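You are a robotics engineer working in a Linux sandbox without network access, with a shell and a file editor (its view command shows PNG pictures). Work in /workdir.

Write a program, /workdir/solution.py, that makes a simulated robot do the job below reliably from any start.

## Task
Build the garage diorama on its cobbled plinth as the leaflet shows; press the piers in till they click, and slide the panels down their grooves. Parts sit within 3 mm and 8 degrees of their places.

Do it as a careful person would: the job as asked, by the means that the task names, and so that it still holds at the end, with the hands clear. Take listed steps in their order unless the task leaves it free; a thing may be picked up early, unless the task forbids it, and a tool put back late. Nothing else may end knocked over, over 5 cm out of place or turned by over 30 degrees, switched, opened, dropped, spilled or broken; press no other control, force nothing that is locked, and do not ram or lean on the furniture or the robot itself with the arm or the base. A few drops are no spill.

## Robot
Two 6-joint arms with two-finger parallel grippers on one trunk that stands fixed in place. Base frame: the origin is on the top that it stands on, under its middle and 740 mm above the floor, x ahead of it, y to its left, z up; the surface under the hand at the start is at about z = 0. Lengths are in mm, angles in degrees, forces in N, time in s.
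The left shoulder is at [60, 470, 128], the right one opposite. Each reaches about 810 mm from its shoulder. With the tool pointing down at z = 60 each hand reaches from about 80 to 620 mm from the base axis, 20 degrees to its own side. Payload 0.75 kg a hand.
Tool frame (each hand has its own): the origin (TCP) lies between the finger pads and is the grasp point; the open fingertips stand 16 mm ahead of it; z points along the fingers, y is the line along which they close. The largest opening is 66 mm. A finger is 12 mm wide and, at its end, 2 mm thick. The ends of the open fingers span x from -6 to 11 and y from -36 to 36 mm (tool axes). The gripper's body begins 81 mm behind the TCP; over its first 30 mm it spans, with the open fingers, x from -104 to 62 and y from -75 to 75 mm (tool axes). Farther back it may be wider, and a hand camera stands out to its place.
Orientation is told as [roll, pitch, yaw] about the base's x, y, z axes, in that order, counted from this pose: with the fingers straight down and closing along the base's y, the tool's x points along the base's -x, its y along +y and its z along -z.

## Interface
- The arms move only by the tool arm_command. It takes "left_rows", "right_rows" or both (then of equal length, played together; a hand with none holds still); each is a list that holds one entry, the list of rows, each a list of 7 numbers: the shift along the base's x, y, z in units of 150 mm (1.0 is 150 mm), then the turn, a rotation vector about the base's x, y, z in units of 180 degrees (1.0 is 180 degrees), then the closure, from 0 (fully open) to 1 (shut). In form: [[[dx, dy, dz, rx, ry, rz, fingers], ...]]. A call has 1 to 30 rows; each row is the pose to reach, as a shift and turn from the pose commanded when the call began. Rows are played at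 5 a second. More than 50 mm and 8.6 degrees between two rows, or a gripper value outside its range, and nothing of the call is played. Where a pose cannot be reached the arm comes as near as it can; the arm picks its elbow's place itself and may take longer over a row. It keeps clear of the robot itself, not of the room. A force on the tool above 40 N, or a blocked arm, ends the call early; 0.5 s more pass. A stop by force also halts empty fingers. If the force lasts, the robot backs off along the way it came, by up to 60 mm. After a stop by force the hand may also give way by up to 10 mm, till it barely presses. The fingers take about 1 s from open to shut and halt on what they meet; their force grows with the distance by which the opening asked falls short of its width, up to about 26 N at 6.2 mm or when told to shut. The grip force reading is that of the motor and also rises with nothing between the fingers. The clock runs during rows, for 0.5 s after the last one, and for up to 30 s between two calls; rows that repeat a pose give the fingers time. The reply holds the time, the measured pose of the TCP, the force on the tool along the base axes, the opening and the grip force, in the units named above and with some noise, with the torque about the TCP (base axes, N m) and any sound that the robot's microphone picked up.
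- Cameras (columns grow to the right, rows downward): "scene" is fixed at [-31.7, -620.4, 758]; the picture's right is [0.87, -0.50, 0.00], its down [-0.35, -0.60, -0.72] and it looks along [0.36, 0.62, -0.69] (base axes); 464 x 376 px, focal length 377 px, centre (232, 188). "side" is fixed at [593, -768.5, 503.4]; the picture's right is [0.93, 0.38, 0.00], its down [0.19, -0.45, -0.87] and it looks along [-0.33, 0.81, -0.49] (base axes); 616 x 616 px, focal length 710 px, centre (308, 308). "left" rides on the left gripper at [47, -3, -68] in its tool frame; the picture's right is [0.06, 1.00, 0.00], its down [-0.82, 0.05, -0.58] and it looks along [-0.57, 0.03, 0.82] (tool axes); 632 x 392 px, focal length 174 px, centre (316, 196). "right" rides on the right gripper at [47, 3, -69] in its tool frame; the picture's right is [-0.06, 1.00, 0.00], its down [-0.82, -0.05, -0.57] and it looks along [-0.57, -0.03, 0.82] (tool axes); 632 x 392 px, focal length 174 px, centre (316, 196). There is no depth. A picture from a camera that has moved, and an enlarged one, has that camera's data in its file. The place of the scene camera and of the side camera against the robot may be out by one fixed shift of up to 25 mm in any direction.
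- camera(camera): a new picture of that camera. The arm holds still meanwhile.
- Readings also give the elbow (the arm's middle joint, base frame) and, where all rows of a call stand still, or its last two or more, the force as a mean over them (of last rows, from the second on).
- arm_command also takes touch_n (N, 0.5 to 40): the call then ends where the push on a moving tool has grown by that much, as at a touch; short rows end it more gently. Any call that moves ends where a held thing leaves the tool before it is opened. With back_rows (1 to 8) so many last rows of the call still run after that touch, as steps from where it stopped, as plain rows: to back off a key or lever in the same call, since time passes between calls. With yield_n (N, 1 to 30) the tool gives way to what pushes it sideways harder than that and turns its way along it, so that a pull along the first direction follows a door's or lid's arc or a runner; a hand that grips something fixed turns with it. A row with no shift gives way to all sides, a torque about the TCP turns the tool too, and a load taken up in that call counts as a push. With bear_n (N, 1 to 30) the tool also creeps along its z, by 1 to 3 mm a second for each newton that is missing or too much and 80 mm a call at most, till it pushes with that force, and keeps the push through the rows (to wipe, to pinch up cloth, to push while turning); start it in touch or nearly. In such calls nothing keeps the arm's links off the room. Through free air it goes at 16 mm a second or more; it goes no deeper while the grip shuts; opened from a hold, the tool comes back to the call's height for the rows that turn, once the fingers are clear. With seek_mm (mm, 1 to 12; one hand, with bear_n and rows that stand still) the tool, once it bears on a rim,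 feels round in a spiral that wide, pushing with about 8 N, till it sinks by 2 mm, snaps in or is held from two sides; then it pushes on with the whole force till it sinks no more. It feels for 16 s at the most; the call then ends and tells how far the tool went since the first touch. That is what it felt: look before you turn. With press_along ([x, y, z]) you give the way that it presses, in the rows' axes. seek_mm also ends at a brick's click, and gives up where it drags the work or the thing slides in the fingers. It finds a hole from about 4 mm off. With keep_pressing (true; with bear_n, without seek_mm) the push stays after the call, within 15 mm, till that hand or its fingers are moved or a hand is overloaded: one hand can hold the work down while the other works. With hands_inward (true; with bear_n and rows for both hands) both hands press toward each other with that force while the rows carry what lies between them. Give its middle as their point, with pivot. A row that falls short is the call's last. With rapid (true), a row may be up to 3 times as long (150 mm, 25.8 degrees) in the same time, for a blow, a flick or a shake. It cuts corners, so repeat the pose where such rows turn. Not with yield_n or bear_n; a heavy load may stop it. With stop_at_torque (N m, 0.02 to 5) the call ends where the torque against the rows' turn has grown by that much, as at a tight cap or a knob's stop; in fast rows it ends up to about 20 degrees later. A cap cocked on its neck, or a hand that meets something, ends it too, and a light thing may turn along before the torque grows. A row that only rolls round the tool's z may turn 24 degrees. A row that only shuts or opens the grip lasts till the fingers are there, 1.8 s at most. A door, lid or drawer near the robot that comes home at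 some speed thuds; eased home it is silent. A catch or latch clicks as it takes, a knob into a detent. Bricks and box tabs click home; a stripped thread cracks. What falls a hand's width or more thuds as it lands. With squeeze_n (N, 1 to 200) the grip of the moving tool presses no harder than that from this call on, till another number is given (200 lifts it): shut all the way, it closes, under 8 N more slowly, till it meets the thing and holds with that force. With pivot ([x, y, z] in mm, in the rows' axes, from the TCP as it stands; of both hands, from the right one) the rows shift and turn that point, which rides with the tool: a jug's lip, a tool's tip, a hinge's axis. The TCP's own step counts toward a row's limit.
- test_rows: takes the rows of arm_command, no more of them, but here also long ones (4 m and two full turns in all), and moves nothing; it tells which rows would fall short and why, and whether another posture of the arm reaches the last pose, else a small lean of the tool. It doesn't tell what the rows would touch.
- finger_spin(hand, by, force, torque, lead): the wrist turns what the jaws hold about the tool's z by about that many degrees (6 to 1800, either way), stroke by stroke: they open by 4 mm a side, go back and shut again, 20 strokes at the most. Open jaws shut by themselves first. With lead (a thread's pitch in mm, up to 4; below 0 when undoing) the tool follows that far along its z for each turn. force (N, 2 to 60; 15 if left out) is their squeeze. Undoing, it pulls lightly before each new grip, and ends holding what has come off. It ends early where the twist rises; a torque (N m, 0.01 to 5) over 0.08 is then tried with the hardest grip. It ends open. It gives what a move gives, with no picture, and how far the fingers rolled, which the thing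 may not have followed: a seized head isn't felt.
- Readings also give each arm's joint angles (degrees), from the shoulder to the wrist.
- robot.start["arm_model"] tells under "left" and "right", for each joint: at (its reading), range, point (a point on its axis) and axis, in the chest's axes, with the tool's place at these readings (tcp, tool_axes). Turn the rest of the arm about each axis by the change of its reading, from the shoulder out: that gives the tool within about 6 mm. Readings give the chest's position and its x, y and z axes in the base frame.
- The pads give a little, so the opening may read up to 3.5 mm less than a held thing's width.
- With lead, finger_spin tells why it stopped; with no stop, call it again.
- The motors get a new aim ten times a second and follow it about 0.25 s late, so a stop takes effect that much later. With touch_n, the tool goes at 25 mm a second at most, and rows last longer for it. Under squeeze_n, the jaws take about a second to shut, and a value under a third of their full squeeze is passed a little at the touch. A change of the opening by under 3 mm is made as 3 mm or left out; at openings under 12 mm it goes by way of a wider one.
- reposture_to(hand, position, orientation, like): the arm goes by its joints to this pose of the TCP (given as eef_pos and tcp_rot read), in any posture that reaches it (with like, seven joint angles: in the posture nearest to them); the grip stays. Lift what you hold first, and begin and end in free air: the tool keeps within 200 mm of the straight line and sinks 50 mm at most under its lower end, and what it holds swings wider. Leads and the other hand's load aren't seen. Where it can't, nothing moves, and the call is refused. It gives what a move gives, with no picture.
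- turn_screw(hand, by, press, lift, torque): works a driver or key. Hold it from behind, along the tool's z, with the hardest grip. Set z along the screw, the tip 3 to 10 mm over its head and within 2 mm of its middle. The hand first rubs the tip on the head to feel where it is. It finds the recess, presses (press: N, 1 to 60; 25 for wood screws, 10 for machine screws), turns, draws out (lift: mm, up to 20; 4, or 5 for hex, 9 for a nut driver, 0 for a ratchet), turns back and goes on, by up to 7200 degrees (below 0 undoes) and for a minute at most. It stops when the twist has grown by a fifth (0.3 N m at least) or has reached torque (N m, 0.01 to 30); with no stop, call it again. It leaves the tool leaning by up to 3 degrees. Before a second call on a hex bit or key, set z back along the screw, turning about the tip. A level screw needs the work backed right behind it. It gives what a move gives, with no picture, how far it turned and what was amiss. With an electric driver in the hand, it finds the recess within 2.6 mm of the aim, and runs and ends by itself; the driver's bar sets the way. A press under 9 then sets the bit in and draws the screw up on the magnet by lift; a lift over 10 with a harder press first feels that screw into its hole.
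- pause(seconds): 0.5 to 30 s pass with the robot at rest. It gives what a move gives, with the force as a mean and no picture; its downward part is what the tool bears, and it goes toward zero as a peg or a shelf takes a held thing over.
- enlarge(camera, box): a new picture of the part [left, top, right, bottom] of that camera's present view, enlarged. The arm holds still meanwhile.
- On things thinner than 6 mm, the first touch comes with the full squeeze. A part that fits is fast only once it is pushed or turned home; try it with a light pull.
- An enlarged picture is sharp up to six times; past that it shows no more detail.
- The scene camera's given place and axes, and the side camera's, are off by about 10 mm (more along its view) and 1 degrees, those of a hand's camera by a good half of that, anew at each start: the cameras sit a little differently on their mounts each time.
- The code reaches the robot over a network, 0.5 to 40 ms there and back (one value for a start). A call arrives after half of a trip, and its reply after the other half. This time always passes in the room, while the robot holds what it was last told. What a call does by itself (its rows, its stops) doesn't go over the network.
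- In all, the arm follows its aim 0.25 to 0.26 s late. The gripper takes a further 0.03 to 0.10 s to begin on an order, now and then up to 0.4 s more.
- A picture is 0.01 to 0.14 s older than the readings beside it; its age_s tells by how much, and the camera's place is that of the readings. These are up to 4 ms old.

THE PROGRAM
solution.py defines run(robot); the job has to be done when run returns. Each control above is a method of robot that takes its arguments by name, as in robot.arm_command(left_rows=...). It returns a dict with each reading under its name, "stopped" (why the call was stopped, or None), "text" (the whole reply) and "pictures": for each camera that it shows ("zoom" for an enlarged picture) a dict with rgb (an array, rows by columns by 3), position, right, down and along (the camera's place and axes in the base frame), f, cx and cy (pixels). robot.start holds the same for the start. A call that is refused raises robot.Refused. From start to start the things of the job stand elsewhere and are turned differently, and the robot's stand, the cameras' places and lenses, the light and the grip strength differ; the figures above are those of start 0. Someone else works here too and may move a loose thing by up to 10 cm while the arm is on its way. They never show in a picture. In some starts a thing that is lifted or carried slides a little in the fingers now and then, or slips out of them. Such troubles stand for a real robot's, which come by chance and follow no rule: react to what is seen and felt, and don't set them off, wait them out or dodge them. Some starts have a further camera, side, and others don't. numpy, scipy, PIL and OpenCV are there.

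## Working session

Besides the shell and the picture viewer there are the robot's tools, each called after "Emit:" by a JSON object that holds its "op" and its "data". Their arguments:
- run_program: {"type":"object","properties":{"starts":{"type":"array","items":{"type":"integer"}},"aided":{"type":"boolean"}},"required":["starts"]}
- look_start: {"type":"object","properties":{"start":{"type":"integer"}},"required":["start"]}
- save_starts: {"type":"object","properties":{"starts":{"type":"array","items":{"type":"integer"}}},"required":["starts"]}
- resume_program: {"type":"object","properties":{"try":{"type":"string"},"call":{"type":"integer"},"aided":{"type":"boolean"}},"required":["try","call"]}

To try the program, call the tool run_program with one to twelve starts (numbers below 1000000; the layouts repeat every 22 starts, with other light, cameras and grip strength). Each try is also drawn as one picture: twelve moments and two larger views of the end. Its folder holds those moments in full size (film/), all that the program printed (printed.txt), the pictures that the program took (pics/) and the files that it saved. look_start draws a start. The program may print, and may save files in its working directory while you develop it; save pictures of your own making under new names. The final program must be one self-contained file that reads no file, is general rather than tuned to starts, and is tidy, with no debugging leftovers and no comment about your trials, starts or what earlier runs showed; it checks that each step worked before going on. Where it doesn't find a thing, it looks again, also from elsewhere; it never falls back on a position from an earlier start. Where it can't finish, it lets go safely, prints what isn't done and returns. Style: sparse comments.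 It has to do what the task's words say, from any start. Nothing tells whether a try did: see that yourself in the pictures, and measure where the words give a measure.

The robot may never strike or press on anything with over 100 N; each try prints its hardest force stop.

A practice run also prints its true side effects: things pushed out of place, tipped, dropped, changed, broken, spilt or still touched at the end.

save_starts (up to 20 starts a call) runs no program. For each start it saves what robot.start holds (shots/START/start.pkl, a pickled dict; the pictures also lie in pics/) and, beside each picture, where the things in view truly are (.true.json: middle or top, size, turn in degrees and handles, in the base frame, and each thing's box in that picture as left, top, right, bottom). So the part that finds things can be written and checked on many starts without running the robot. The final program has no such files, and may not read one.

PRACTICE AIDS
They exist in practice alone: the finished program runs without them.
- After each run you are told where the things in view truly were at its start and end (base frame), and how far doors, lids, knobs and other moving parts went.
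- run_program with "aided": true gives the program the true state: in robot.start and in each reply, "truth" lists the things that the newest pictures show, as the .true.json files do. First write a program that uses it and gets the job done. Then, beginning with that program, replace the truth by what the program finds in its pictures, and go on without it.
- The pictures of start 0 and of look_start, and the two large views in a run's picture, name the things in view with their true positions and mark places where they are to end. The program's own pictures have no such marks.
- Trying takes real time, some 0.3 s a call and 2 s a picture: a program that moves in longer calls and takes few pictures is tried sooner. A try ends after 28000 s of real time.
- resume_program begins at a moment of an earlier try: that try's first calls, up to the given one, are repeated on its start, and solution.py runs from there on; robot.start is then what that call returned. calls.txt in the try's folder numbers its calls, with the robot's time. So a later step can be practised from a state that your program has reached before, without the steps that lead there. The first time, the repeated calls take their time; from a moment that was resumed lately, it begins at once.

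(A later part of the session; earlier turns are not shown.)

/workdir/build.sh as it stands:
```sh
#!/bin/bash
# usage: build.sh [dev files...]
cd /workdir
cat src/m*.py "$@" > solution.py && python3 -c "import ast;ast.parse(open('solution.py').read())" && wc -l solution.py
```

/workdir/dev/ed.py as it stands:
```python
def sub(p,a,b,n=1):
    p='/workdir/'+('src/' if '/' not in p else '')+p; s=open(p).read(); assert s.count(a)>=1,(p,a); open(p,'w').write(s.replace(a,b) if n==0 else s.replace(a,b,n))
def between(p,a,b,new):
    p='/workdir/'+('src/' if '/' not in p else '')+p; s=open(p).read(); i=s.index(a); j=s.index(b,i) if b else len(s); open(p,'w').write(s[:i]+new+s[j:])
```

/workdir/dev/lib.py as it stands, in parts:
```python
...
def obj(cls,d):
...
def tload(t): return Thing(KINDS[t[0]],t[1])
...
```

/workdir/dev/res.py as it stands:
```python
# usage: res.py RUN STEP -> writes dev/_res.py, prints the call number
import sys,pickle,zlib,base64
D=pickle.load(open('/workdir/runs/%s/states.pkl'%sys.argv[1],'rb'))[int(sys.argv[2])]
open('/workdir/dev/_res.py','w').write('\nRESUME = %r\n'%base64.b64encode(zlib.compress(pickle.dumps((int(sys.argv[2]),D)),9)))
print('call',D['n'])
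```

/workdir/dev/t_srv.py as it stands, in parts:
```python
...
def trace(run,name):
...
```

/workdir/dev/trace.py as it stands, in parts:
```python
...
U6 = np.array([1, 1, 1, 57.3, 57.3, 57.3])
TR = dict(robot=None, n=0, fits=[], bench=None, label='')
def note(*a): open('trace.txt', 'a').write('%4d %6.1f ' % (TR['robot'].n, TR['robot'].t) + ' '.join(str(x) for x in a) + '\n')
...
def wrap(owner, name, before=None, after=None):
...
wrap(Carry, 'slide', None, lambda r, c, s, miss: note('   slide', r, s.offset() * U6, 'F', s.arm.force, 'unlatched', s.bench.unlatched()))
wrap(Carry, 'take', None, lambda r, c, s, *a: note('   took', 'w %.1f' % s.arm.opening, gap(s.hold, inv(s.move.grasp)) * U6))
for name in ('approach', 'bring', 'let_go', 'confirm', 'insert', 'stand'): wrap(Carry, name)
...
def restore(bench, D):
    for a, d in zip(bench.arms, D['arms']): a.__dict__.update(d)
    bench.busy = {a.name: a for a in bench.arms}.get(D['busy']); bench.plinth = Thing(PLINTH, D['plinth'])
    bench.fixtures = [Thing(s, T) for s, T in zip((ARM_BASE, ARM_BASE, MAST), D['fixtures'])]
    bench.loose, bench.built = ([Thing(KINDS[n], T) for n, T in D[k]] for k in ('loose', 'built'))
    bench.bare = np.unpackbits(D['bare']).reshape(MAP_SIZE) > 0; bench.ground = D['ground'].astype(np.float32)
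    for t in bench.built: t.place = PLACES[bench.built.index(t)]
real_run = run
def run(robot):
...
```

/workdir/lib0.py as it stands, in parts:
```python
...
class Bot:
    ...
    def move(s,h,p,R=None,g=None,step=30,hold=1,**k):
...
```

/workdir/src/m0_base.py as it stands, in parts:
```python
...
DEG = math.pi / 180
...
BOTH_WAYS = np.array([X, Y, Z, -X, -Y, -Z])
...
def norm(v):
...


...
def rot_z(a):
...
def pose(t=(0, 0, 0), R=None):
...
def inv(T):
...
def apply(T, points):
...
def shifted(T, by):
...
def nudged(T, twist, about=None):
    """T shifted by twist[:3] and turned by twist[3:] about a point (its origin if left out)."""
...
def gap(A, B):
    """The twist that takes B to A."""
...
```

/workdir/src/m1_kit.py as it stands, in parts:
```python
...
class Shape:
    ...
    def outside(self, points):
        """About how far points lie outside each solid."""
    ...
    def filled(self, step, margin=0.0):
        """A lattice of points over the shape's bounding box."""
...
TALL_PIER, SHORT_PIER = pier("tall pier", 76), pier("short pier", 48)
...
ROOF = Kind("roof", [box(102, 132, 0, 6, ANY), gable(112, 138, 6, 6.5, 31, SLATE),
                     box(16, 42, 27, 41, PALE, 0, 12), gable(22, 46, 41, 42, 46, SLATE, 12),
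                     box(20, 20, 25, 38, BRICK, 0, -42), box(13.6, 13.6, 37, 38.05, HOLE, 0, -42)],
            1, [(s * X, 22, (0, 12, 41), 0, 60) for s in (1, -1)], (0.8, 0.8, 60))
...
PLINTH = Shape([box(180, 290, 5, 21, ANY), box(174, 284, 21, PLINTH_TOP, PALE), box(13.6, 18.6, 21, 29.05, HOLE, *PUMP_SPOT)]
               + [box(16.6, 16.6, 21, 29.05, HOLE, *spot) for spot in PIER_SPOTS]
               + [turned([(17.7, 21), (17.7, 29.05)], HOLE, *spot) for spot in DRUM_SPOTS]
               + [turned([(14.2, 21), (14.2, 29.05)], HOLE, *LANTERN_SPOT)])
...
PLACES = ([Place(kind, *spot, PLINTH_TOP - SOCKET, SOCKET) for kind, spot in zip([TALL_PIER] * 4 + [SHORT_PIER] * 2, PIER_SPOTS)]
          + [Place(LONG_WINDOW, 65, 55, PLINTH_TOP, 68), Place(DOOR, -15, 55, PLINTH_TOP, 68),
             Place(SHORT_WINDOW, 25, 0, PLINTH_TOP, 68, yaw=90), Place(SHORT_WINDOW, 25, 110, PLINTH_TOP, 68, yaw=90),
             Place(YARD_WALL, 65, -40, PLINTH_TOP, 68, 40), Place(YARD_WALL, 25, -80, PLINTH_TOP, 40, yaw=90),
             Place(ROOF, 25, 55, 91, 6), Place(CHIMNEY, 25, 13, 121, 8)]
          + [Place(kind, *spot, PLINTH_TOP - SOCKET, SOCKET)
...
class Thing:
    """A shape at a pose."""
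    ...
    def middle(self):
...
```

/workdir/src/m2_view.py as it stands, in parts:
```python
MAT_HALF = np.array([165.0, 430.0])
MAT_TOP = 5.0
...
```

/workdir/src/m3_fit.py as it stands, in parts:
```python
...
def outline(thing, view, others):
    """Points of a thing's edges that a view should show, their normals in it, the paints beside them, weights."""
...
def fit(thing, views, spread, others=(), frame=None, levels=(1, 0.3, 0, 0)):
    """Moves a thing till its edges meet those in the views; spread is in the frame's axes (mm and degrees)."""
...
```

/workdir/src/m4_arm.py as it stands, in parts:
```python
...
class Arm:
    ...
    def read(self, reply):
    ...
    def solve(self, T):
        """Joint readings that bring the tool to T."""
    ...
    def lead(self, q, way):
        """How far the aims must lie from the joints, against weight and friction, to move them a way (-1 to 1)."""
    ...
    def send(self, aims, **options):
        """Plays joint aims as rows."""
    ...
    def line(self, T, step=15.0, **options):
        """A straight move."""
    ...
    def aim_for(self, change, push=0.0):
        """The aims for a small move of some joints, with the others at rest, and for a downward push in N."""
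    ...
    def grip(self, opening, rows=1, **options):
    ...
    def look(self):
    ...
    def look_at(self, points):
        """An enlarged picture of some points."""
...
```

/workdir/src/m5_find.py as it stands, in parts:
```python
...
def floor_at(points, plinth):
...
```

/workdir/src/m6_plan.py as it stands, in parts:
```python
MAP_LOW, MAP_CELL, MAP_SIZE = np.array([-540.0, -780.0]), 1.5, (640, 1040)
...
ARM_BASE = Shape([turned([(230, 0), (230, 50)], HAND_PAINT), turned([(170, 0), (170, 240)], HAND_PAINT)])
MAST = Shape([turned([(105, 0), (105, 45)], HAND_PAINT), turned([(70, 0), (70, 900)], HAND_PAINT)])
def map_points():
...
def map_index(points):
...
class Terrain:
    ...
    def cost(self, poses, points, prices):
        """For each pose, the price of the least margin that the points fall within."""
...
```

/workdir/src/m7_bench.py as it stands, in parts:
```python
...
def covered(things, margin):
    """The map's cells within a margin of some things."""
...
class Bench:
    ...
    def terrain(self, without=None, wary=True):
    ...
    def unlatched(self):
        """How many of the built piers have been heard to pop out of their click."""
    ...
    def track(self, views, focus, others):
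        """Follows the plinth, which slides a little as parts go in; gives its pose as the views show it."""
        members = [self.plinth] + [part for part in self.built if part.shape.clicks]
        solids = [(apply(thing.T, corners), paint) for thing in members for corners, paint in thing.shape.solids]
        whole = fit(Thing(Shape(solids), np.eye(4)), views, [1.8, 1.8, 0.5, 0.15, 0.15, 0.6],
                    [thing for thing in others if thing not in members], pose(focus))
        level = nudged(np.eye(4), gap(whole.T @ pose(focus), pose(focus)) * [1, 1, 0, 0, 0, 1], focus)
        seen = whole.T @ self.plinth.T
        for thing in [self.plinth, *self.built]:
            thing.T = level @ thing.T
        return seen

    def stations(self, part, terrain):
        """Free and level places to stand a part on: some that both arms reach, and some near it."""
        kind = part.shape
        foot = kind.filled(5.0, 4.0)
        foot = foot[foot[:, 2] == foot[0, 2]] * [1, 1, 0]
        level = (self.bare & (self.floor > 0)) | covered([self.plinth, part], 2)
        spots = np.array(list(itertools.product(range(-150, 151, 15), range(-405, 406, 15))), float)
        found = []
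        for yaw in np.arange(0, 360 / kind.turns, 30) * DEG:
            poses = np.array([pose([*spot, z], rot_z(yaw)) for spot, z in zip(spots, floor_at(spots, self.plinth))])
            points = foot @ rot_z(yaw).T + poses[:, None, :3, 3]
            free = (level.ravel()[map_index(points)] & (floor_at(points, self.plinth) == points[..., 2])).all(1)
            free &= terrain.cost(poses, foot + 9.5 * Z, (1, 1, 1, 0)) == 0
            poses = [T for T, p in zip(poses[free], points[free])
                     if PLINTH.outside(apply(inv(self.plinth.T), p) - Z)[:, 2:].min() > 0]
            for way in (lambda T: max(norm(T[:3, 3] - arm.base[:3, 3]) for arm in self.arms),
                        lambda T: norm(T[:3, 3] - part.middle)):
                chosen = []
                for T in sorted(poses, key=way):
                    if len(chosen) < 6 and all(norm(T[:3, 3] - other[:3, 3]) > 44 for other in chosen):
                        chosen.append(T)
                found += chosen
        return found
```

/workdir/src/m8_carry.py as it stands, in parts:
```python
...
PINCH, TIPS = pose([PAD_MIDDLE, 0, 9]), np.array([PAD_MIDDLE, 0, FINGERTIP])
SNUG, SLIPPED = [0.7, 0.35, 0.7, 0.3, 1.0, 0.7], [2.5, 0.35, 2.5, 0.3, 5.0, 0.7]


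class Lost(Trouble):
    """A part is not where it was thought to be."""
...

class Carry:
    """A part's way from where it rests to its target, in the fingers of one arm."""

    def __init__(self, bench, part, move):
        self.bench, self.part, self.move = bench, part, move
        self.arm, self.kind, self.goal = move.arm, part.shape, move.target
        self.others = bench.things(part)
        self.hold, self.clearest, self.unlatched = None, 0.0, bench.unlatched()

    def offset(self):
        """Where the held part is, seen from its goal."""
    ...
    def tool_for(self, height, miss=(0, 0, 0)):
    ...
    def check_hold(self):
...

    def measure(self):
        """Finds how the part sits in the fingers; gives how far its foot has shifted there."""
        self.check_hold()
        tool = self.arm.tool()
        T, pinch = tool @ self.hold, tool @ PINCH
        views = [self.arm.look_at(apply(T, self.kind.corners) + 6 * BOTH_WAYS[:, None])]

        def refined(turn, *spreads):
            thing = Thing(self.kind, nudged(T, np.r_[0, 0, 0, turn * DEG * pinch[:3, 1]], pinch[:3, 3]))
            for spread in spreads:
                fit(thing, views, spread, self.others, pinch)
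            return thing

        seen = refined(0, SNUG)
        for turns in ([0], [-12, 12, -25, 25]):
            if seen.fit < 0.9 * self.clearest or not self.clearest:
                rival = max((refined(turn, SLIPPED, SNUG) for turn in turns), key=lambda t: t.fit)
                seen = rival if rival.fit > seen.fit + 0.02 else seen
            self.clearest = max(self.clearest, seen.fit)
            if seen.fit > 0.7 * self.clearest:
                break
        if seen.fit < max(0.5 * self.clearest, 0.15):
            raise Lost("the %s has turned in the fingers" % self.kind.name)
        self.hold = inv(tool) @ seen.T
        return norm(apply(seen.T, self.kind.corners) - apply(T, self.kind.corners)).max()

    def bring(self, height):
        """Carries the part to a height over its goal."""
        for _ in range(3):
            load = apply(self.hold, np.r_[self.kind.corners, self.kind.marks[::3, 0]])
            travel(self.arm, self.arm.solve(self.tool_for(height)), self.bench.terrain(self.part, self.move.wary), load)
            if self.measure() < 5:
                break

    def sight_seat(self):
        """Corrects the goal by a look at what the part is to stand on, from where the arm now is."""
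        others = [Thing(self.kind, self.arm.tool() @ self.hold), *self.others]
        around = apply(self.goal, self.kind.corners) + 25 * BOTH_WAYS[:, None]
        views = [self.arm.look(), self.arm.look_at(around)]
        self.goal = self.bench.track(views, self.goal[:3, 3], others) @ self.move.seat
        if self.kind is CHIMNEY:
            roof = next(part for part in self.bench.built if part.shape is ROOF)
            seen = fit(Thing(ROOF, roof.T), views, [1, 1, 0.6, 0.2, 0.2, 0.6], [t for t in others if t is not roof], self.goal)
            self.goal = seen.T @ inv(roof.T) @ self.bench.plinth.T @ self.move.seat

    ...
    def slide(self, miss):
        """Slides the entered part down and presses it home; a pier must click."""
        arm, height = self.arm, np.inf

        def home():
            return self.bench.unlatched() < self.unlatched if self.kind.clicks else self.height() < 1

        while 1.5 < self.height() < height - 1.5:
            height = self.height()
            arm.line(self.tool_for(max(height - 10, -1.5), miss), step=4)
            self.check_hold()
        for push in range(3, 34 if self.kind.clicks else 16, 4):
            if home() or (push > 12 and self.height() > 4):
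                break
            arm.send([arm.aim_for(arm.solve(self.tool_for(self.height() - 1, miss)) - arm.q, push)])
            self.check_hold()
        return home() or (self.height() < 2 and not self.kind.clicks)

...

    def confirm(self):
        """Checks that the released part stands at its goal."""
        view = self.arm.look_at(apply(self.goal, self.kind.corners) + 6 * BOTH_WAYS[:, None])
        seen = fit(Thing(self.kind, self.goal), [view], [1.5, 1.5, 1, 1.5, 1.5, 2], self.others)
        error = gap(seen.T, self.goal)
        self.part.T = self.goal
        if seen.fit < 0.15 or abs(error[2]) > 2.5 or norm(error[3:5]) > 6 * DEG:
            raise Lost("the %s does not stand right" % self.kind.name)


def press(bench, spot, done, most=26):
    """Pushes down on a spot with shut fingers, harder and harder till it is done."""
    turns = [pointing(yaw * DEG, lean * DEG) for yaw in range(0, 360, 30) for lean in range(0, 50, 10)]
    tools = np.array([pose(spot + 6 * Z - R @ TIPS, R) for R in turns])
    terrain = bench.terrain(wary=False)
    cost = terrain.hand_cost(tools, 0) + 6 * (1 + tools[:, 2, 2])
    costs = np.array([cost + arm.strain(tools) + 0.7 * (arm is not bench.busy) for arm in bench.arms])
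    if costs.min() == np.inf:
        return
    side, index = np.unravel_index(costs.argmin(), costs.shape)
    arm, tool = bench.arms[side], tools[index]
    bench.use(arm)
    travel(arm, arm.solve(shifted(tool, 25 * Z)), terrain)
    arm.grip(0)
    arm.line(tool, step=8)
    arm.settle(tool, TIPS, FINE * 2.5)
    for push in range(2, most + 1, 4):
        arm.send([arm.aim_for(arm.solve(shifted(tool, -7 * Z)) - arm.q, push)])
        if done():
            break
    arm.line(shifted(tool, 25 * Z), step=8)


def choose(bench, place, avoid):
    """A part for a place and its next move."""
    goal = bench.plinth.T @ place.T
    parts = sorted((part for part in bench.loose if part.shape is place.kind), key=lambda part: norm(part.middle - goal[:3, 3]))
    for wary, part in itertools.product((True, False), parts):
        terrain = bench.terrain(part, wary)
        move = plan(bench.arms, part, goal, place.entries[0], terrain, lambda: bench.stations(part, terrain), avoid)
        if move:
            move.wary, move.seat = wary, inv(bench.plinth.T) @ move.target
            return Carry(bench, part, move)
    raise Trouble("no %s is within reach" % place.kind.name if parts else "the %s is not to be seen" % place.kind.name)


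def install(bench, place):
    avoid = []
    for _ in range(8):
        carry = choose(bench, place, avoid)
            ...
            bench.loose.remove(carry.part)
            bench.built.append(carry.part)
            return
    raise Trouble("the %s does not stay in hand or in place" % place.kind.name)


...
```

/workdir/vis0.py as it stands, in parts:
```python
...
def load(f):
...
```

```bash
cd /workdir
python3 - <<'E'
exec(open('/workdir/dev/ed.py').read())
between('m8_carry.py','    def measure(self):','    def bring(','''    def measure(self):
        """Finds how the part sits in the fingers; gives how far it has shifted there."""
        self.check_hold()
        tool = self.arm.tool()
        T, pinch = tool @ self.hold, tool @ PINCH
        views = [self.arm.look_at(around(self.kind, T, 6))]

        def refined(turn, *spreads):
            thing = Thing(self.kind, nudged(T, np.r_[0, 0, 0, turn * DEG * pinch[:3, 1]], pinch[:3, 3]))
            for spread in spreads:
                fit(thing, views, spread, self.others, pinch)
            return thing

        seen = refined(0, HELD if self.clearest else GRASPED)
        for turns, enough in (([0], 0.88), ([-12, 12, -25, 25], 0.7)):
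            if seen.fit < enough * (self.clearest or 0.5):
                rival = max((refined(turn, SLIPPED, GRASPED) for turn in turns), key=lambda t: t.fit)
                seen = rival if rival.fit > 1.1 * seen.fit + 0.02 else seen
        self.clearest = max(self.clearest, seen.fit)
        if seen.fit < max(0.4 * self.clearest, 0.15):
            raise Lost("the %s has turned in the fingers" % self.kind.name)
        self.hold = inv(tool) @ seen.T
        return norm(apply(seen.T, self.kind.corners) - apply(T, self.kind.corners)).max()

''')
sub('m8_carry.py','''SNUG, SLIPPED = [0.7, 0.35, 0.7, 0.3, 1.0, 0.7], [2.5, 0.35, 2.5, 0.3, 5.0, 0.7]
''','''# How far off a part may sit in the fingers, in mm and degrees along the tool's axes.
GRASPED, HELD, SLIPPED = [0.9, 0.4, 0.7, 0.3, 0.8, 0.7], [0.35, 0.25, 0.35, 0.25, 1.0, 0.5], [2.5, 0.4, 2.5, 0.3, 5.0, 0.7]
''')
sub('m8_carry.py','''class Carry:''','''def around(kind, T, margin):
    return apply(T, kind.corners) + margin * BOTH_WAYS[:, None]


class Carry:''')
sub('m8_carry.py','''        around = apply(self.goal, self.kind.corners) + 25 * BOTH_WAYS[:, None]
        views = [self.arm.look(), self.arm.look_at(around)]
''','''        views = [self.arm.look(), self.arm.look_at(around(self.kind, self.goal, 25))]
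''')
between('m8_carry.py','    def confirm(self):','def press(','''    def confirm(self):
        """Checks that the released part stands at its goal."""
        views = [self.arm.look_at(around(self.kind, self.goal, 6))]
        if self.move.final:
            others = [Thing(self.kind, self.goal), *self.others]
            self.goal = self.bench.track([self.arm.look(), *views], self.goal[:3, 3], others) @ self.move.seat
        seen = fit(Thing(self.kind, self.goal), views, [1.5, 1.5, 1, 1.5, 1.5, 2], self.others)
        error = gap(seen.T, self.goal)
        self.part.T = self.bench.plinth.T @ self.move.seat if self.move.final else shifted(self.goal, error[:3] * [1, 1, 0])
        if seen.fit < 0.15 or abs(error[2]) > 2.5 or norm(error[3:5]) > 6 * DEG:
            raise Lost("the %s does not stand right" % self.kind.name)


''')
sub('m8_carry.py','''def choose(bench''','''def latch_piers(bench, near):
    """Presses the piers home again that have popped out of their click, the nearest first."""
    piers = sorted((part for part in bench.built if part.shape.clicks), key=lambda part: norm(part.middle - near))
    roofs = [part for part in bench.built if part.shape is ROOF]
    for most in (8, 20):
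        for pier in piers:
            before, spot = bench.unlatched(), apply(pier.T, pier.shape.height * Z)
            if roofs and pier.shape is TALL_PIER:
                spot = apply(roofs[0].T, [0, math.copysign(62, apply(inv(roofs[0].T), spot)[1]), 31])
            if before > 0:
                press(bench, spot, lambda: bench.unlatched() < before, most)


def choose(bench''')
sub('m8_carry.py','def press(bench, spot, done, most=26):','def press(bench, spot, done, most):')
sub('m8_carry.py','for push in range(2, most + 1, 4):','for push in range(0, most + 1, 4):')
sub('m8_carry.py','''            bench.built.append(carry.part)
''','''            bench.built.append(carry.part)
            latch_piers(bench, carry.part.middle)
''')
sub('m8_carry.py','for push in range(3, 34 if self.kind.clicks else 16, 4):','for push in range(2, 31 if self.kind.clicks else 19, 4):')
sub('m7_bench.py','''        level = nudged(np.eye(4), gap(''','''        if whole.fit < 0.3:
            return self.plinth.T
        level = nudged(np.eye(4), gap(''')
between('m7_bench.py','    def stations(',None,'''    def stations(self, part, terrain):
        """Free and level places to stand or lay a part on: some that both arms reach, and some near it."""
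        kind, found = part.shape, []
        level = (self.bare & (self.floor > 0)) | covered([self.plinth, part], 2)
        spots = np.array(list(itertools.product(range(-150, 151, 15), range(-405, 406, 15))), float)
        turns = [rot_z(yaw * DEG) for yaw in range(0, 360 // kind.turns, 30)]
        turns += [rot_z(yaw * DEG) @ kind.rests[1] for yaw in range(0, 360, 45) if part.lying and kind.rests[1:]]
        for R in turns:
            foot = kind.filled(5.0, 4.0) @ R.T
            foot = foot[foot[:, 2] < foot[:, 2].min() + 1] * [1, 1, 0]
            floors, rise = floor_at(spots, self.plinth), -(kind.corners @ R[2]).min()
            points = foot + np.c_[spots, floors][:, None]
            free = (level.ravel()[map_index(points)] & (floor_at(points, self.plinth) == points[..., 2])).all(1)
            free &= terrain.cost(np.array([pose(p) for p in np.c_[spots, floors + 9.5]]), foot, (1, 1, 1, 0)) == 0
            free[free] = PLINTH.outside(apply(inv(self.plinth.T), points[free]) - Z)[..., 2:].min((1, 2), initial=1) > 0
            places = np.c_[spots, floors + rise][free]
            for distance in (np.max([norm(places - arm.base[:3, 3]) for arm in self.arms], 0), norm(places - part.middle)):
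                for _ in range(6 if R[2, 2] > 0.5 else 3):
                    if distance.min(initial=np.inf) < np.inf:
                        found.append(pose(places[distance.argmin()], R))
                        distance[norm(places - found[-1][:3, 3]) < 44] = np.inf
        return found
''')
sub('dev/trace.py',"wrap(Carry, 'take'","wrap(globals(), 'press', lambda b, *a: b.unlatched(), lambda r, c, b, spot, *a: (note('   press', spot.round(), c, '->', b.unlatched()), TR.__setitem__('label', TR['label'] + 'p')))\nwrap(Carry, 'take'")
sub('dev/trace.py',"""    for t in bench.built: t.place = PLACES[bench.built.index(t)]
""","""    if 'clicks' not in D['arms'][0]: bench.arms[0].clicks = sum(t.shape.clicks for t in bench.built)
""")
E
cat > dev/t_state.py <<'E'
# usage: t_state.py RUN STEP : plan the rest offline from a saved state
exec(open('/workdir/dev/lib.py').read())
import sys
def desc(T): return 'lean %.0f az %.0f'%(np.arccos(-T[2,2])/DEG, math.atan2(-T[1,0],-T[0,0])/DEG)
def bench_from(D):
    b=obj(Bench,{}); b.arms=[obj(Arm,a) for a in D['arms']]; b.busy=None; b.plinth=Thing(PLINTH,D['plinth'])
    b.fixtures=[Thing(s,T) for s,T in zip((ARM_BASE,ARM_BASE,MAST),D['fixtures'])]
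    b.loose,b.built=([tload(t) for t in D[k]] for k in ('loose','built'))
    b.bare=np.unpackbits(D['bare']).reshape(MAP_SIZE)>0; b.ground=D['ground'].astype(np.float32)
    b.floor=np.float32(MAT_TOP)*(np.abs(map_points())<MAT_HALF).all(2); return b
def simulate(b,first,last=18,verbose=True):
    out=[]
    for place in PLACES[first:last]:
        for k in range(5):
            t=time.time()
            try: c=choose(b,place,[])
            except Trouble as e: print('NO PLAN',e); out.append('NONE'); break
            m=c.move; part=c.part
            if verbose: print('%-12s %-5s cost %.1f %s %s | %s | %s at %s up %s (%.1fs)'%(place.kind.name[:12],m.arm.name,m.cost,part.middle.round(),desc(part.T@m.turn@m.grasp),desc(m.target@m.grasp),'goal' if m.final else 'station',m.target[:3,3].round(),m.target[:3,2].round(1),time.time()-t),'' if m.wary else 'UNWARY')
            if k==0: out.append('%s %.1f'%(place.kind.name[:5],m.cost))
            part.T=m.target
            if m.final: b.loose.remove(part); b.built.append(part); break
            out[-1]+='*'
    return out
if __name__=='__main__':
    k=int(sys.argv[2]); simulate(bench_from(pickle.load(open('/workdir/runs/%s/states.pkl'%sys.argv[1],'rb'))[k]),k,int(sys.argv[3]) if sys.argv[3:] else 18)
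E
python3 dev/t_state.py 023_start3 4
```

```text
Traceback (most recent call last):
  File "/workdir/dev/t_state.py", line 26, in <module>
    k=int(sys.argv[2]); simulate(bench_from(pickle.load(open('/workdir/runs/%s/states.pkl'%sys.argv[1],'rb'))[k]),k,int(sys.argv[3]) if sys.argv[3:] else 18)
                        ~~~~~~~~^^^^^^^^^^^^^^^^^^^^^^^^^^^^^^^^^^^^^^^^^^^^^^^^^^^^^^^^^^^^^^^^^^^^^^^^^^^^^^^^^^^^^^^^^^^^^^^^^^^^^^^^^^^^^^^^^^^^^^^^^^^^^
  File "/workdir/dev/t_state.py", line 16, in simulate
    try: c=choose(b,place,[])
           ~~~~~~^^^^^^^^^^^^
  File "<string>", line 1667, in choose
  File "<string>", line 1440, in __init__
  File "<string>", line 1296, in unlatched
  File "<string>", line 1296, in <genexpr>
AttributeError: 'Arm' object has no attribute 'clicks'
```

```bash
cd /workdir && sed -i "s/b.arms=\[obj(Arm,a) for a in D\['arms'\]\]/b.arms=[obj(Arm,dict(a,clicks=0)) for a in D['arms']]/" dev/t_state.py && python3 dev/t_state.py 023_start3 4
```

```text
short pier   left  cost 6.3 [-100.  177.   13.] lean 5 az -163 | lean 5 az -0 | station at [-60.   0.  13.] up [-1.  0.  0.] (0.8s) 
short pier   right cost 3.5 [-84.   0.  13.] lean 25 az 180 | lean 65 az 90 | goal at [109. -79.  21.] up [-0.  0.  1.] (0.1s) 
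short pier   right cost 4.0 [-287. -329.    8.] lean 25 az 75 | lean 65 az 90 | goal at [ 29. -79.  21.] up [-0.  0.  1.] (0.1s) 
long window  left  cost 0.8 [121. 355.  39.] lean 25 az -90 | lean 25 az -90 | goal at [110.  56.  29.] up [-0.  0.  1.] (0.2s) 
door panel   left  cost 0.3 [ 46. 355.  39.] lean 10 az 90 | lean 10 az -90 | goal at [30. 56. 29.] up [-0.  0.  1.] (0.1s) 
short window left  cost 1.2 [ 45. 228.  39.] lean 25 az -90 | lean 25 az -0 | goal at [70.  1. 29.] up [-0.  0.  1.] (0.1s) 
short window left  cost 0.1 [120. 229.  39.] lean 10 az -90 | lean 10 az -0 | goal at [ 70. 111.  29.] up [-0.  0.  1.] (0.1s) 
yard panel   left  cost 2.7 [-40. 235.  24.] lean 5 az 90 | lean 5 az 0 | station at [-120.    0.    5.] up [0. 0. 1.] (0.4s) 
yard panel   right cost 1.2 [-120.    0.   23.] lean 30 az -0 | lean 30 az 90 | goal at [109. -39.  29.] up [-0.  0.  1.] (0.1s) 
yard panel   left  cost 3.8 [-40. 355.  23.] lean 40 az 90 | lean 40 az -0 | goal at [ 69. -79.  29.] up [-0.  0.  1.] (0.1s) 
roof         right cost 3.1 [  93. -396.   29.] lean 40 az 31 | lean 40 az -90 | goal at [70. 56. 91.] up [-0.  0.  1.] (0.2s) 
chimney      right cost 4.7 [ -34. -448.    7.] lean 14 az -75 | lean 72 az 90 | goal at [ 70.  14. 121.] up [-0.  0.  1.] (0.2s) 
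drum         right cost 1.1 [-144. -122.   18.] lean 12 az -167 | lean 12 az 90 | goal at [ 66. -39.  21.] up [-0.  0.  1.] (0.1s) 
drum         right cost 0.8 [-127. -288.   18.] lean 12 az -98 | lean 12 az 105 | goal at [ -11. -111.   21.] up [-0.  0.  1.] (0.1s) 
pump         right cost 1.1 [ -30. -289.   36.] lean 13 az -180 | lean 13 az -0 | goal at [-15.  13.  21.] up [-0.  0.  1.] (0.2s) 
lantern      right cost 1.9 [ -30. -360.   58.] lean 35 az -100 | lean 35 az 60 | goal at [-17. 123.  21.] up [-0.  0.  1.] (0.1s) 
```

```bash
cd /workdir && cat > dev/d10.py <<'E'

def slide(self, miss):
    arm, height = self.arm, np.inf
    def home(): return self.bench.unlatched() < self.unlatched if self.kind.clicks else self.height() < 1
    long = self.height() > 12
    if 'nominal' in MODE: miss = 0.3 * miss
    if long and 'light' in MODE: arm.grip(0, squeeze_n=2)
    while 1.5 < self.height() < height - 1.5:
        height = self.height()
        if long and 'slow' in MODE:
            q = arm.solve(self.tool_for(max(height - 36, -1), miss)); arm.send([q + arm.lead(q, np.clip((q - arm.q) / (0.3 * DEG), -1, 1))], touch_n=15)
        else:
            arm.line(self.tool_for(max(height - 10, -1.5), miss), step=4)
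        note('     s', self.offset() * U6, arm.opening, arm.force)
    if long and 'light' in MODE: arm.grip(0, squeeze_n=200)
    for push in range(2, 31 if self.kind.clicks else 19, 4):
        if home() or (push > 12 and self.height() > 4): break
        arm.send([arm.aim_for(arm.solve(self.tool_for(self.height() - 1, miss)) - arm.q, push)])
        self.check_hold()
    return home() or (self.height() < 2 and not self.kind.clicks)
Carry.slide = slide
wrap(Carry, 'slide', None, lambda r, c, s, miss: note('   slide', r, s.offset() * U6, 'F', s.arm.force, 'unlatched', s.bench.unlatched()))
E
python3 dev/res.py 023_start0 6; echo "MODE='nominal slow'" > /tmp/mode.py; ./build.sh dev/trace.py dev/_res.py /tmp/mode.py dev/d10.py
```

```text
call 254
1842 solution.py
```

Emit:
{"op": "resume_program", "data": {"try": "023_start0", "call": 254}}

```text
start 0: the program ran to its end; ended at 881 s after 437 calls; force stops 0; side effects: none; picture: runs/025_start0/film.png
truly, at the start (base frame, mm): long window panel middle [475.0, 370.0, 39.0], turned -90.0 degrees; garage door panel middle [400.0, 370.0, 39.0], turned -90.0 degrees; short window panel middle [475.0, 243.0, 39.0], turned -90.0 degrees; short window panel middle [400.0, 243.0, 39.0], turned -90.0 degrees; low yard panel middle [315.0, 370.0, 23.0], turned -90.0 degrees; low yard panel middle [315.0, 250.0, 23.0], turned -90.0 degrees; slate roof middle [465.0, -302.0, 28.0], turned -81.0 degrees; brick chimney middle [340.0, -386.0, 22.0], turned -35.0 degrees; petrol dispenser middle [325.0, -275.0, 36.0], turned -90.0 degrees; street lantern post middle [325.0, -345.0, 58.0], turned -90.0 degrees; blue oil drum middle [208.0, -311.0, 18.0], turned -35.0 degrees; blue oil drum middle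 [234.0, -395.0, 18.0], turned -147.0 degrees; tall brick pier middle [243.0, 155.0, 43.0], turned -90.0 degrees; tall brick pier middle [243.0, 99.0, 43.0], turned -90.0 degrees; tall brick pier middle [243.0, 43.0, 43.0], turned -90.0 degrees; tall brick pier middle [243.0, -13.0, 43.0], turned -90.0 degrees
truly, at the end (base frame, mm): long window panel middle [466.0, 70.0, 63.0], turned 90.0 degrees; garage door panel middle [386.0, 70.0, 63.0], turned 90.0 degrees; short window panel middle [426.0, 125.0, 63.0], turned 0.0 degrees; short window panel middle [426.0, 14.0, 63.0], turned 0.0 degrees; low yard panel middle [427.0, -65.0, 47.0], turned -180.0 degrees; low yard panel middle [466.0, -25.0, 47.0], turned -90.0 degrees; slate roof middle [426.0, 69.0, 114.0], turned -90.0 degrees; brick chimney middle [427.0, 28.0, 140.0], turned -90.0 degrees; petrol dispenser middle [341.0, 26.0, 52.0], turned 90.0 degrees; street lantern post middle [339.0, 136.0, 74.0], turned 39.0 degrees; blue oil drum middle [423.0, -25.0, 34.0], turned 135.0 degrees; blue oil drum middle [346.0, -98.0, 34.0], turned -71.0 degrees; tall brick pier middle [386.0, 124.0, 59.0], turned -1.0 degrees; tall brick pier middle [466.0, 125.0, 59.0], turned 0.0 degrees; tall brick pier middle [386.0, 15.0, 59.0], turned -180.0 degrees; tall brick pier middle [466.0, 15.0, 59.0], turned -180.0 degrees
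The diorama is built.
 6:i 7:i 8:i 9:i 10:.iipp 11:iiipp 12:i 13:ip 14:i 15:.i 16:i 17:i | calls 691 t 880.9 real 623
```

```bash
cd /workdir; grep -v "settle\|measure 0\.[4-9]\|approach\|track" runs/025_start0/trace.txt | cut -c1-125 | awk '/step 12/{f=1} !f' | grep -v took | head -90
```

```text
 254    0.0 ==== step 6 long window panel
 254    0.0 MOVE long window panel left cost 0.8 [120. 355.  39.] lean 25 az 90 -> [111.  56.  29.] lean 25 az -90 goal 
 262  395.3    fit#1 measure 0.39 [-0.65  0.02  0.26 -0.05 -0.18  0.05]
 277  412.1    touch True aim [0. 0. 0.] off [-0.11  0.53 -3.57  0.31  0.6  -0.01] Fz -2 calls 9
 279  414.0      s [-0.06 -0.28 30.46  0.18  0.07  0.02] 2.8 [ 5.1 -4.2  2.9]
 280  416.0    !!  heard: pop
 280  416.0      s [-0.66  0.29  0.39 -0.15 -0.1   0.26] 2.8 [-0.8  0.   4.3]
 280  416.0    slide True [-0.66  0.29  0.39 -0.15 -0.1   0.26] F [-0.8  0.   4.3] unlatched 1
 282  417.7    !!  heard: snap
 285  419.0    fit#8 confirm 0.44 [ 0.02 -0.81 -0.16  0.02  0.18  0.02]
 285  419.0 ==== step 7 door panel
 285  419.0 MOVE door panel left cost 0.2 [ 45. 355.  39.] lean 10 az 90 -> [30. 55. 29.] lean 10 az -90 goal 
 307  448.8    !!  heard: pop
 307  448.8    touch True aim [0. 0. 0.] off [-0.45  1.62 -7.78  0.89  0.78  0.29] Fz 1 calls 9
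 309  450.7    !!  heard: snap
 309  450.7      s [-0.2   0.56 24.27 -0.08  0.09  0.15] 2.8 [ 3.3 -5.1  2.2]
 310  452.4    !!  heard: pop
 310  452.4      s [ 0.28  0.52  1.6  -0.48 -0.32 -0.04] 2.8 [ 1.4 -3.1  7.6]
 311  453.2      s [ 0.2   0.47  1.55 -0.18 -0.02 -0.02] 2.8 [-3.   4.8  1.9]
 314  455.4    !!  heard: snap
 314  455.4    slide True [-0.09  0.37  0.55 -0.18 -0.02 -0.01] F [-3.   2.7 15.7] unlatched 0
 319  458.4    fit#15 confirm 0.47 [-0.11 -0.25  0.11 -0.13 -0.13 -0.22]
 319  458.4 ==== step 8 short window panel
 319  458.4 MOVE short window panel left cost 1.2 [ 45. 228.  39.] lean 30 az -90 -> [71.  0. 29.] lean 30 az 0 goal 
 333  475.6    touch True aim [0. 0. 0.] off [-0.31  0.1  -4.35  0.3  -0.13  0.32] Fz 2 calls 3
 335  477.4    !!  heard: pop
 335  477.4      s [ 0.85  0.91 24.91  0.23 -0.19 -0.2 ] 2.8 [ 5.2 -8.8  2.2]
 336  479.4    !!  heard: pop
 336  479.4      s [-1.08 -0.5  -0.36 -0.27  0.01 -0.  ] 2.8 [ 1.1 -2.8  8.1]
 336  479.4    slide True [-1.08 -0.5  -0.36 -0.27  0.01 -0.  ] F [ 1.1 -2.8  8.1] unlatched 2
 338  481.0    !!  heard: snap, snap
 341  482.3    fit#22 confirm 0.58 [ 0.68 -0.53  0.03 -0.24 -0.71  0.15]
 341  482.3 ==== step 9 short window panel
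 341  482.3 MOVE short window panel left cost 0.1 [120. 228.  39.] lean 10 az -90 -> [ 70. 110.  29.] lean 10 az 0 goal 
 362  505.5    touch True aim [0. 0. 0.] off [ 0.08 -0.18 -6.18  0.29 -0.45 -0.03] Fz -2 calls 8
 364  507.7    !!  heard: pop
 364  507.7      s [-0.93 -1.16 27.53 -0.1  -0.04  0.28] 2.8 [0.5 1.  4.3]
 365  509.3    !!  heard: snap
 365  509.3      s [-0.67 -0.85 -0.05 -0.14  0.02  0.51] 2.8 [ 0.8 -1.3  6.3]
 365  509.3    slide True [-0.67 -0.85 -0.05 -0.14  0.02  0.51] F [ 0.8 -1.3  6.3] unlatched 0
 370  512.3    fit#31 confirm 0.56 [ 0.05  0.06  0.37  0.15 -0.36  0.42]
 370  512.3 ==== step 10 yard panel
 370  512.3 MOVE yard panel left cost 2.8 [-40. 235.  24.] lean 5 az 90 -> [-120.    0.    5.] lean 5 az 0 STATION 
 387  533.7    touch False aim [0. 0. 0.] off [-1.27 -0.3   0.59 -0.02 -0.09  0.11] Fz 6 calls 8
 391  536.7    fit#35 confirm 0.33 [ 0.27 -0.49  0.05  1.38 -0.62 -0.36]
 391  536.7 MOVE yard panel right cost 1.2 [-120.   -0.   23.] lean 30 az -0 -> [111. -40.  29.] lean 30 az 90 goal 
 411  565.6    touch True aim [0. 0. 0.] off [-0.19 -0.48 -3.03  0.32 -0.19  0.22] Fz 3 calls 8
 415  569.3    touch True aim [0. 0. 0.] off [ 0.4   0.02 -3.14  0.24 -0.36  0.15] Fz 1 calls 2
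 417  571.7    !!  heard: pop
 417  571.7      s [-0.31 -0.92  1.   -0.04 -0.05 -0.16] 2.8 [3.1 2.7 3.9]
 417  571.7    slide True [-0.31 -0.92  1.   -0.04 -0.05 -0.16] F [3.1 2.7 3.9] unlatched 1
 422  574.7    fit#45 confirm 0.38 [ 0.06  1.4   1.11  0.85  0.16 -0.15]
 430  586.0    press [111. -80.  68.] 1 -> 1
 436  592.3    !!  heard: snap
 437  594.0    press [111.   0.  97.] 1 -> 0
 437  594.0 ==== step 11 yard panel
 437  594.0 MOVE yard panel left cost 4.3 [-40. 355.  24.] lean 40 az 90 -> [ 71. -80.  29.] lean 40 az 0 goal 
 454  618.8    touch True aim [0. 0. 0.] off [ 0.42 -0.1  -7.83  0.29 -0.5   0.17] Fz -2 calls 4
 456  620.1    !! stopped in row 1 (left hand): the force on the tool changed by as much as was asked; the commanded pose now
 456  620.1      s [ 0.42  0.48 11.94  0.76 -0.92  0.12] 2.8 [ 2.8 -6.7  0. ]
 457  621.0    !! stopped in row 1 (left hand): the force on the tool changed by as much as was asked; the commanded pose now
 457  621.0      s [ 0.36  0.21 12.39  0.3  -0.19  0.24] 2.8 [-0.8  0.5 -0.3]
 458  621.8    !!  heard: pop
 459  622.5    !!  heard: snap
 460  623.2    slide False [ 0.23  0.9   6.88  0.14  0.33 -0.03] F [ 3.8 -7.   4.4] unlatched 0
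 475  635.2    touch True aim [-0.21  0.22 -0.06] off [ 0.23  0.76 -8.26  0.33 -0.68 -0.01] Fz 2 calls 13
 477  636.9    !! stopped in row 1 (left hand): the force on the tool changed by as much as was asked; the commanded pose now
 477  636.9      s [ 0.24  0.55  8.22  0.12 -0.34  0.11] 2.8 [-7.  17.1 -1.2]
 478  638.2    !! stopped in row 1 (left hand): the force on the tool changed by as much as was asked; the commanded pose now
 478  638.2      s [-0.95 -0.69  5.65 -0.22  0.03  0.02] 2.8 [ 1.2  0.  -1.6]
 479  639.7    !! stopped in row 1 (left hand): the force on the tool changed by as much as was asked; the commanded pose now
 479  639.7      s [-0.23 -0.69  6.53 -0.01 -0.04  0.07] 2.8 [  4.1 -12.    1.7]
 482  642.0    slide False [ 0.78  1.32 14.03  0.67 -0.61  0.19] F [-4.9 13.2  0.1] unlatched 2
 496  653.8    touch True aim [-0.39 -0.02 -0.07] off [ 0.34  0.48 -6.87  0.32 -0.29  0.13] Fz 3 calls 12
 498  655.1    !! stopped in row 1 (left hand): the force on the tool changed by as much as was asked; the commanded pose now
 498  655.1      s [ 0.49  0.68  8.96  0.05 -0.59  0.04] 2.8 [ 1.1 -3.  -1.7]
 499  656.0    !! stopped in row 1 (left hand): the force on the tool changed by as much as was asked; the commanded pose now
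 499  656.0      s [ 0.32  0.37  8.29 -0.1   0.07  0.11] 2.8 [ 1.9 -5.3  0.7]
 503  659.0    !!  heard: snap
 503  659.0    slide True [ 0.25  0.86  0.69 -0.27  0.52 -0.09] F [-4.5 12.9  5.6] unlatched 1
 504  659.8    !!  heard: pop
 508  662.1    fit#56 confirm 0.57 [ 0.73  0.2   0.54 -0.33 -0.32 -0.31]
 516  676.2    !!  heard: snap
 517  677.7    press [ 31. -80.  69.] 2 -> 1
 522  682.9    !!  heard: snap
 523  684.5    press [111. -80.  68.] 1 -> 0
```

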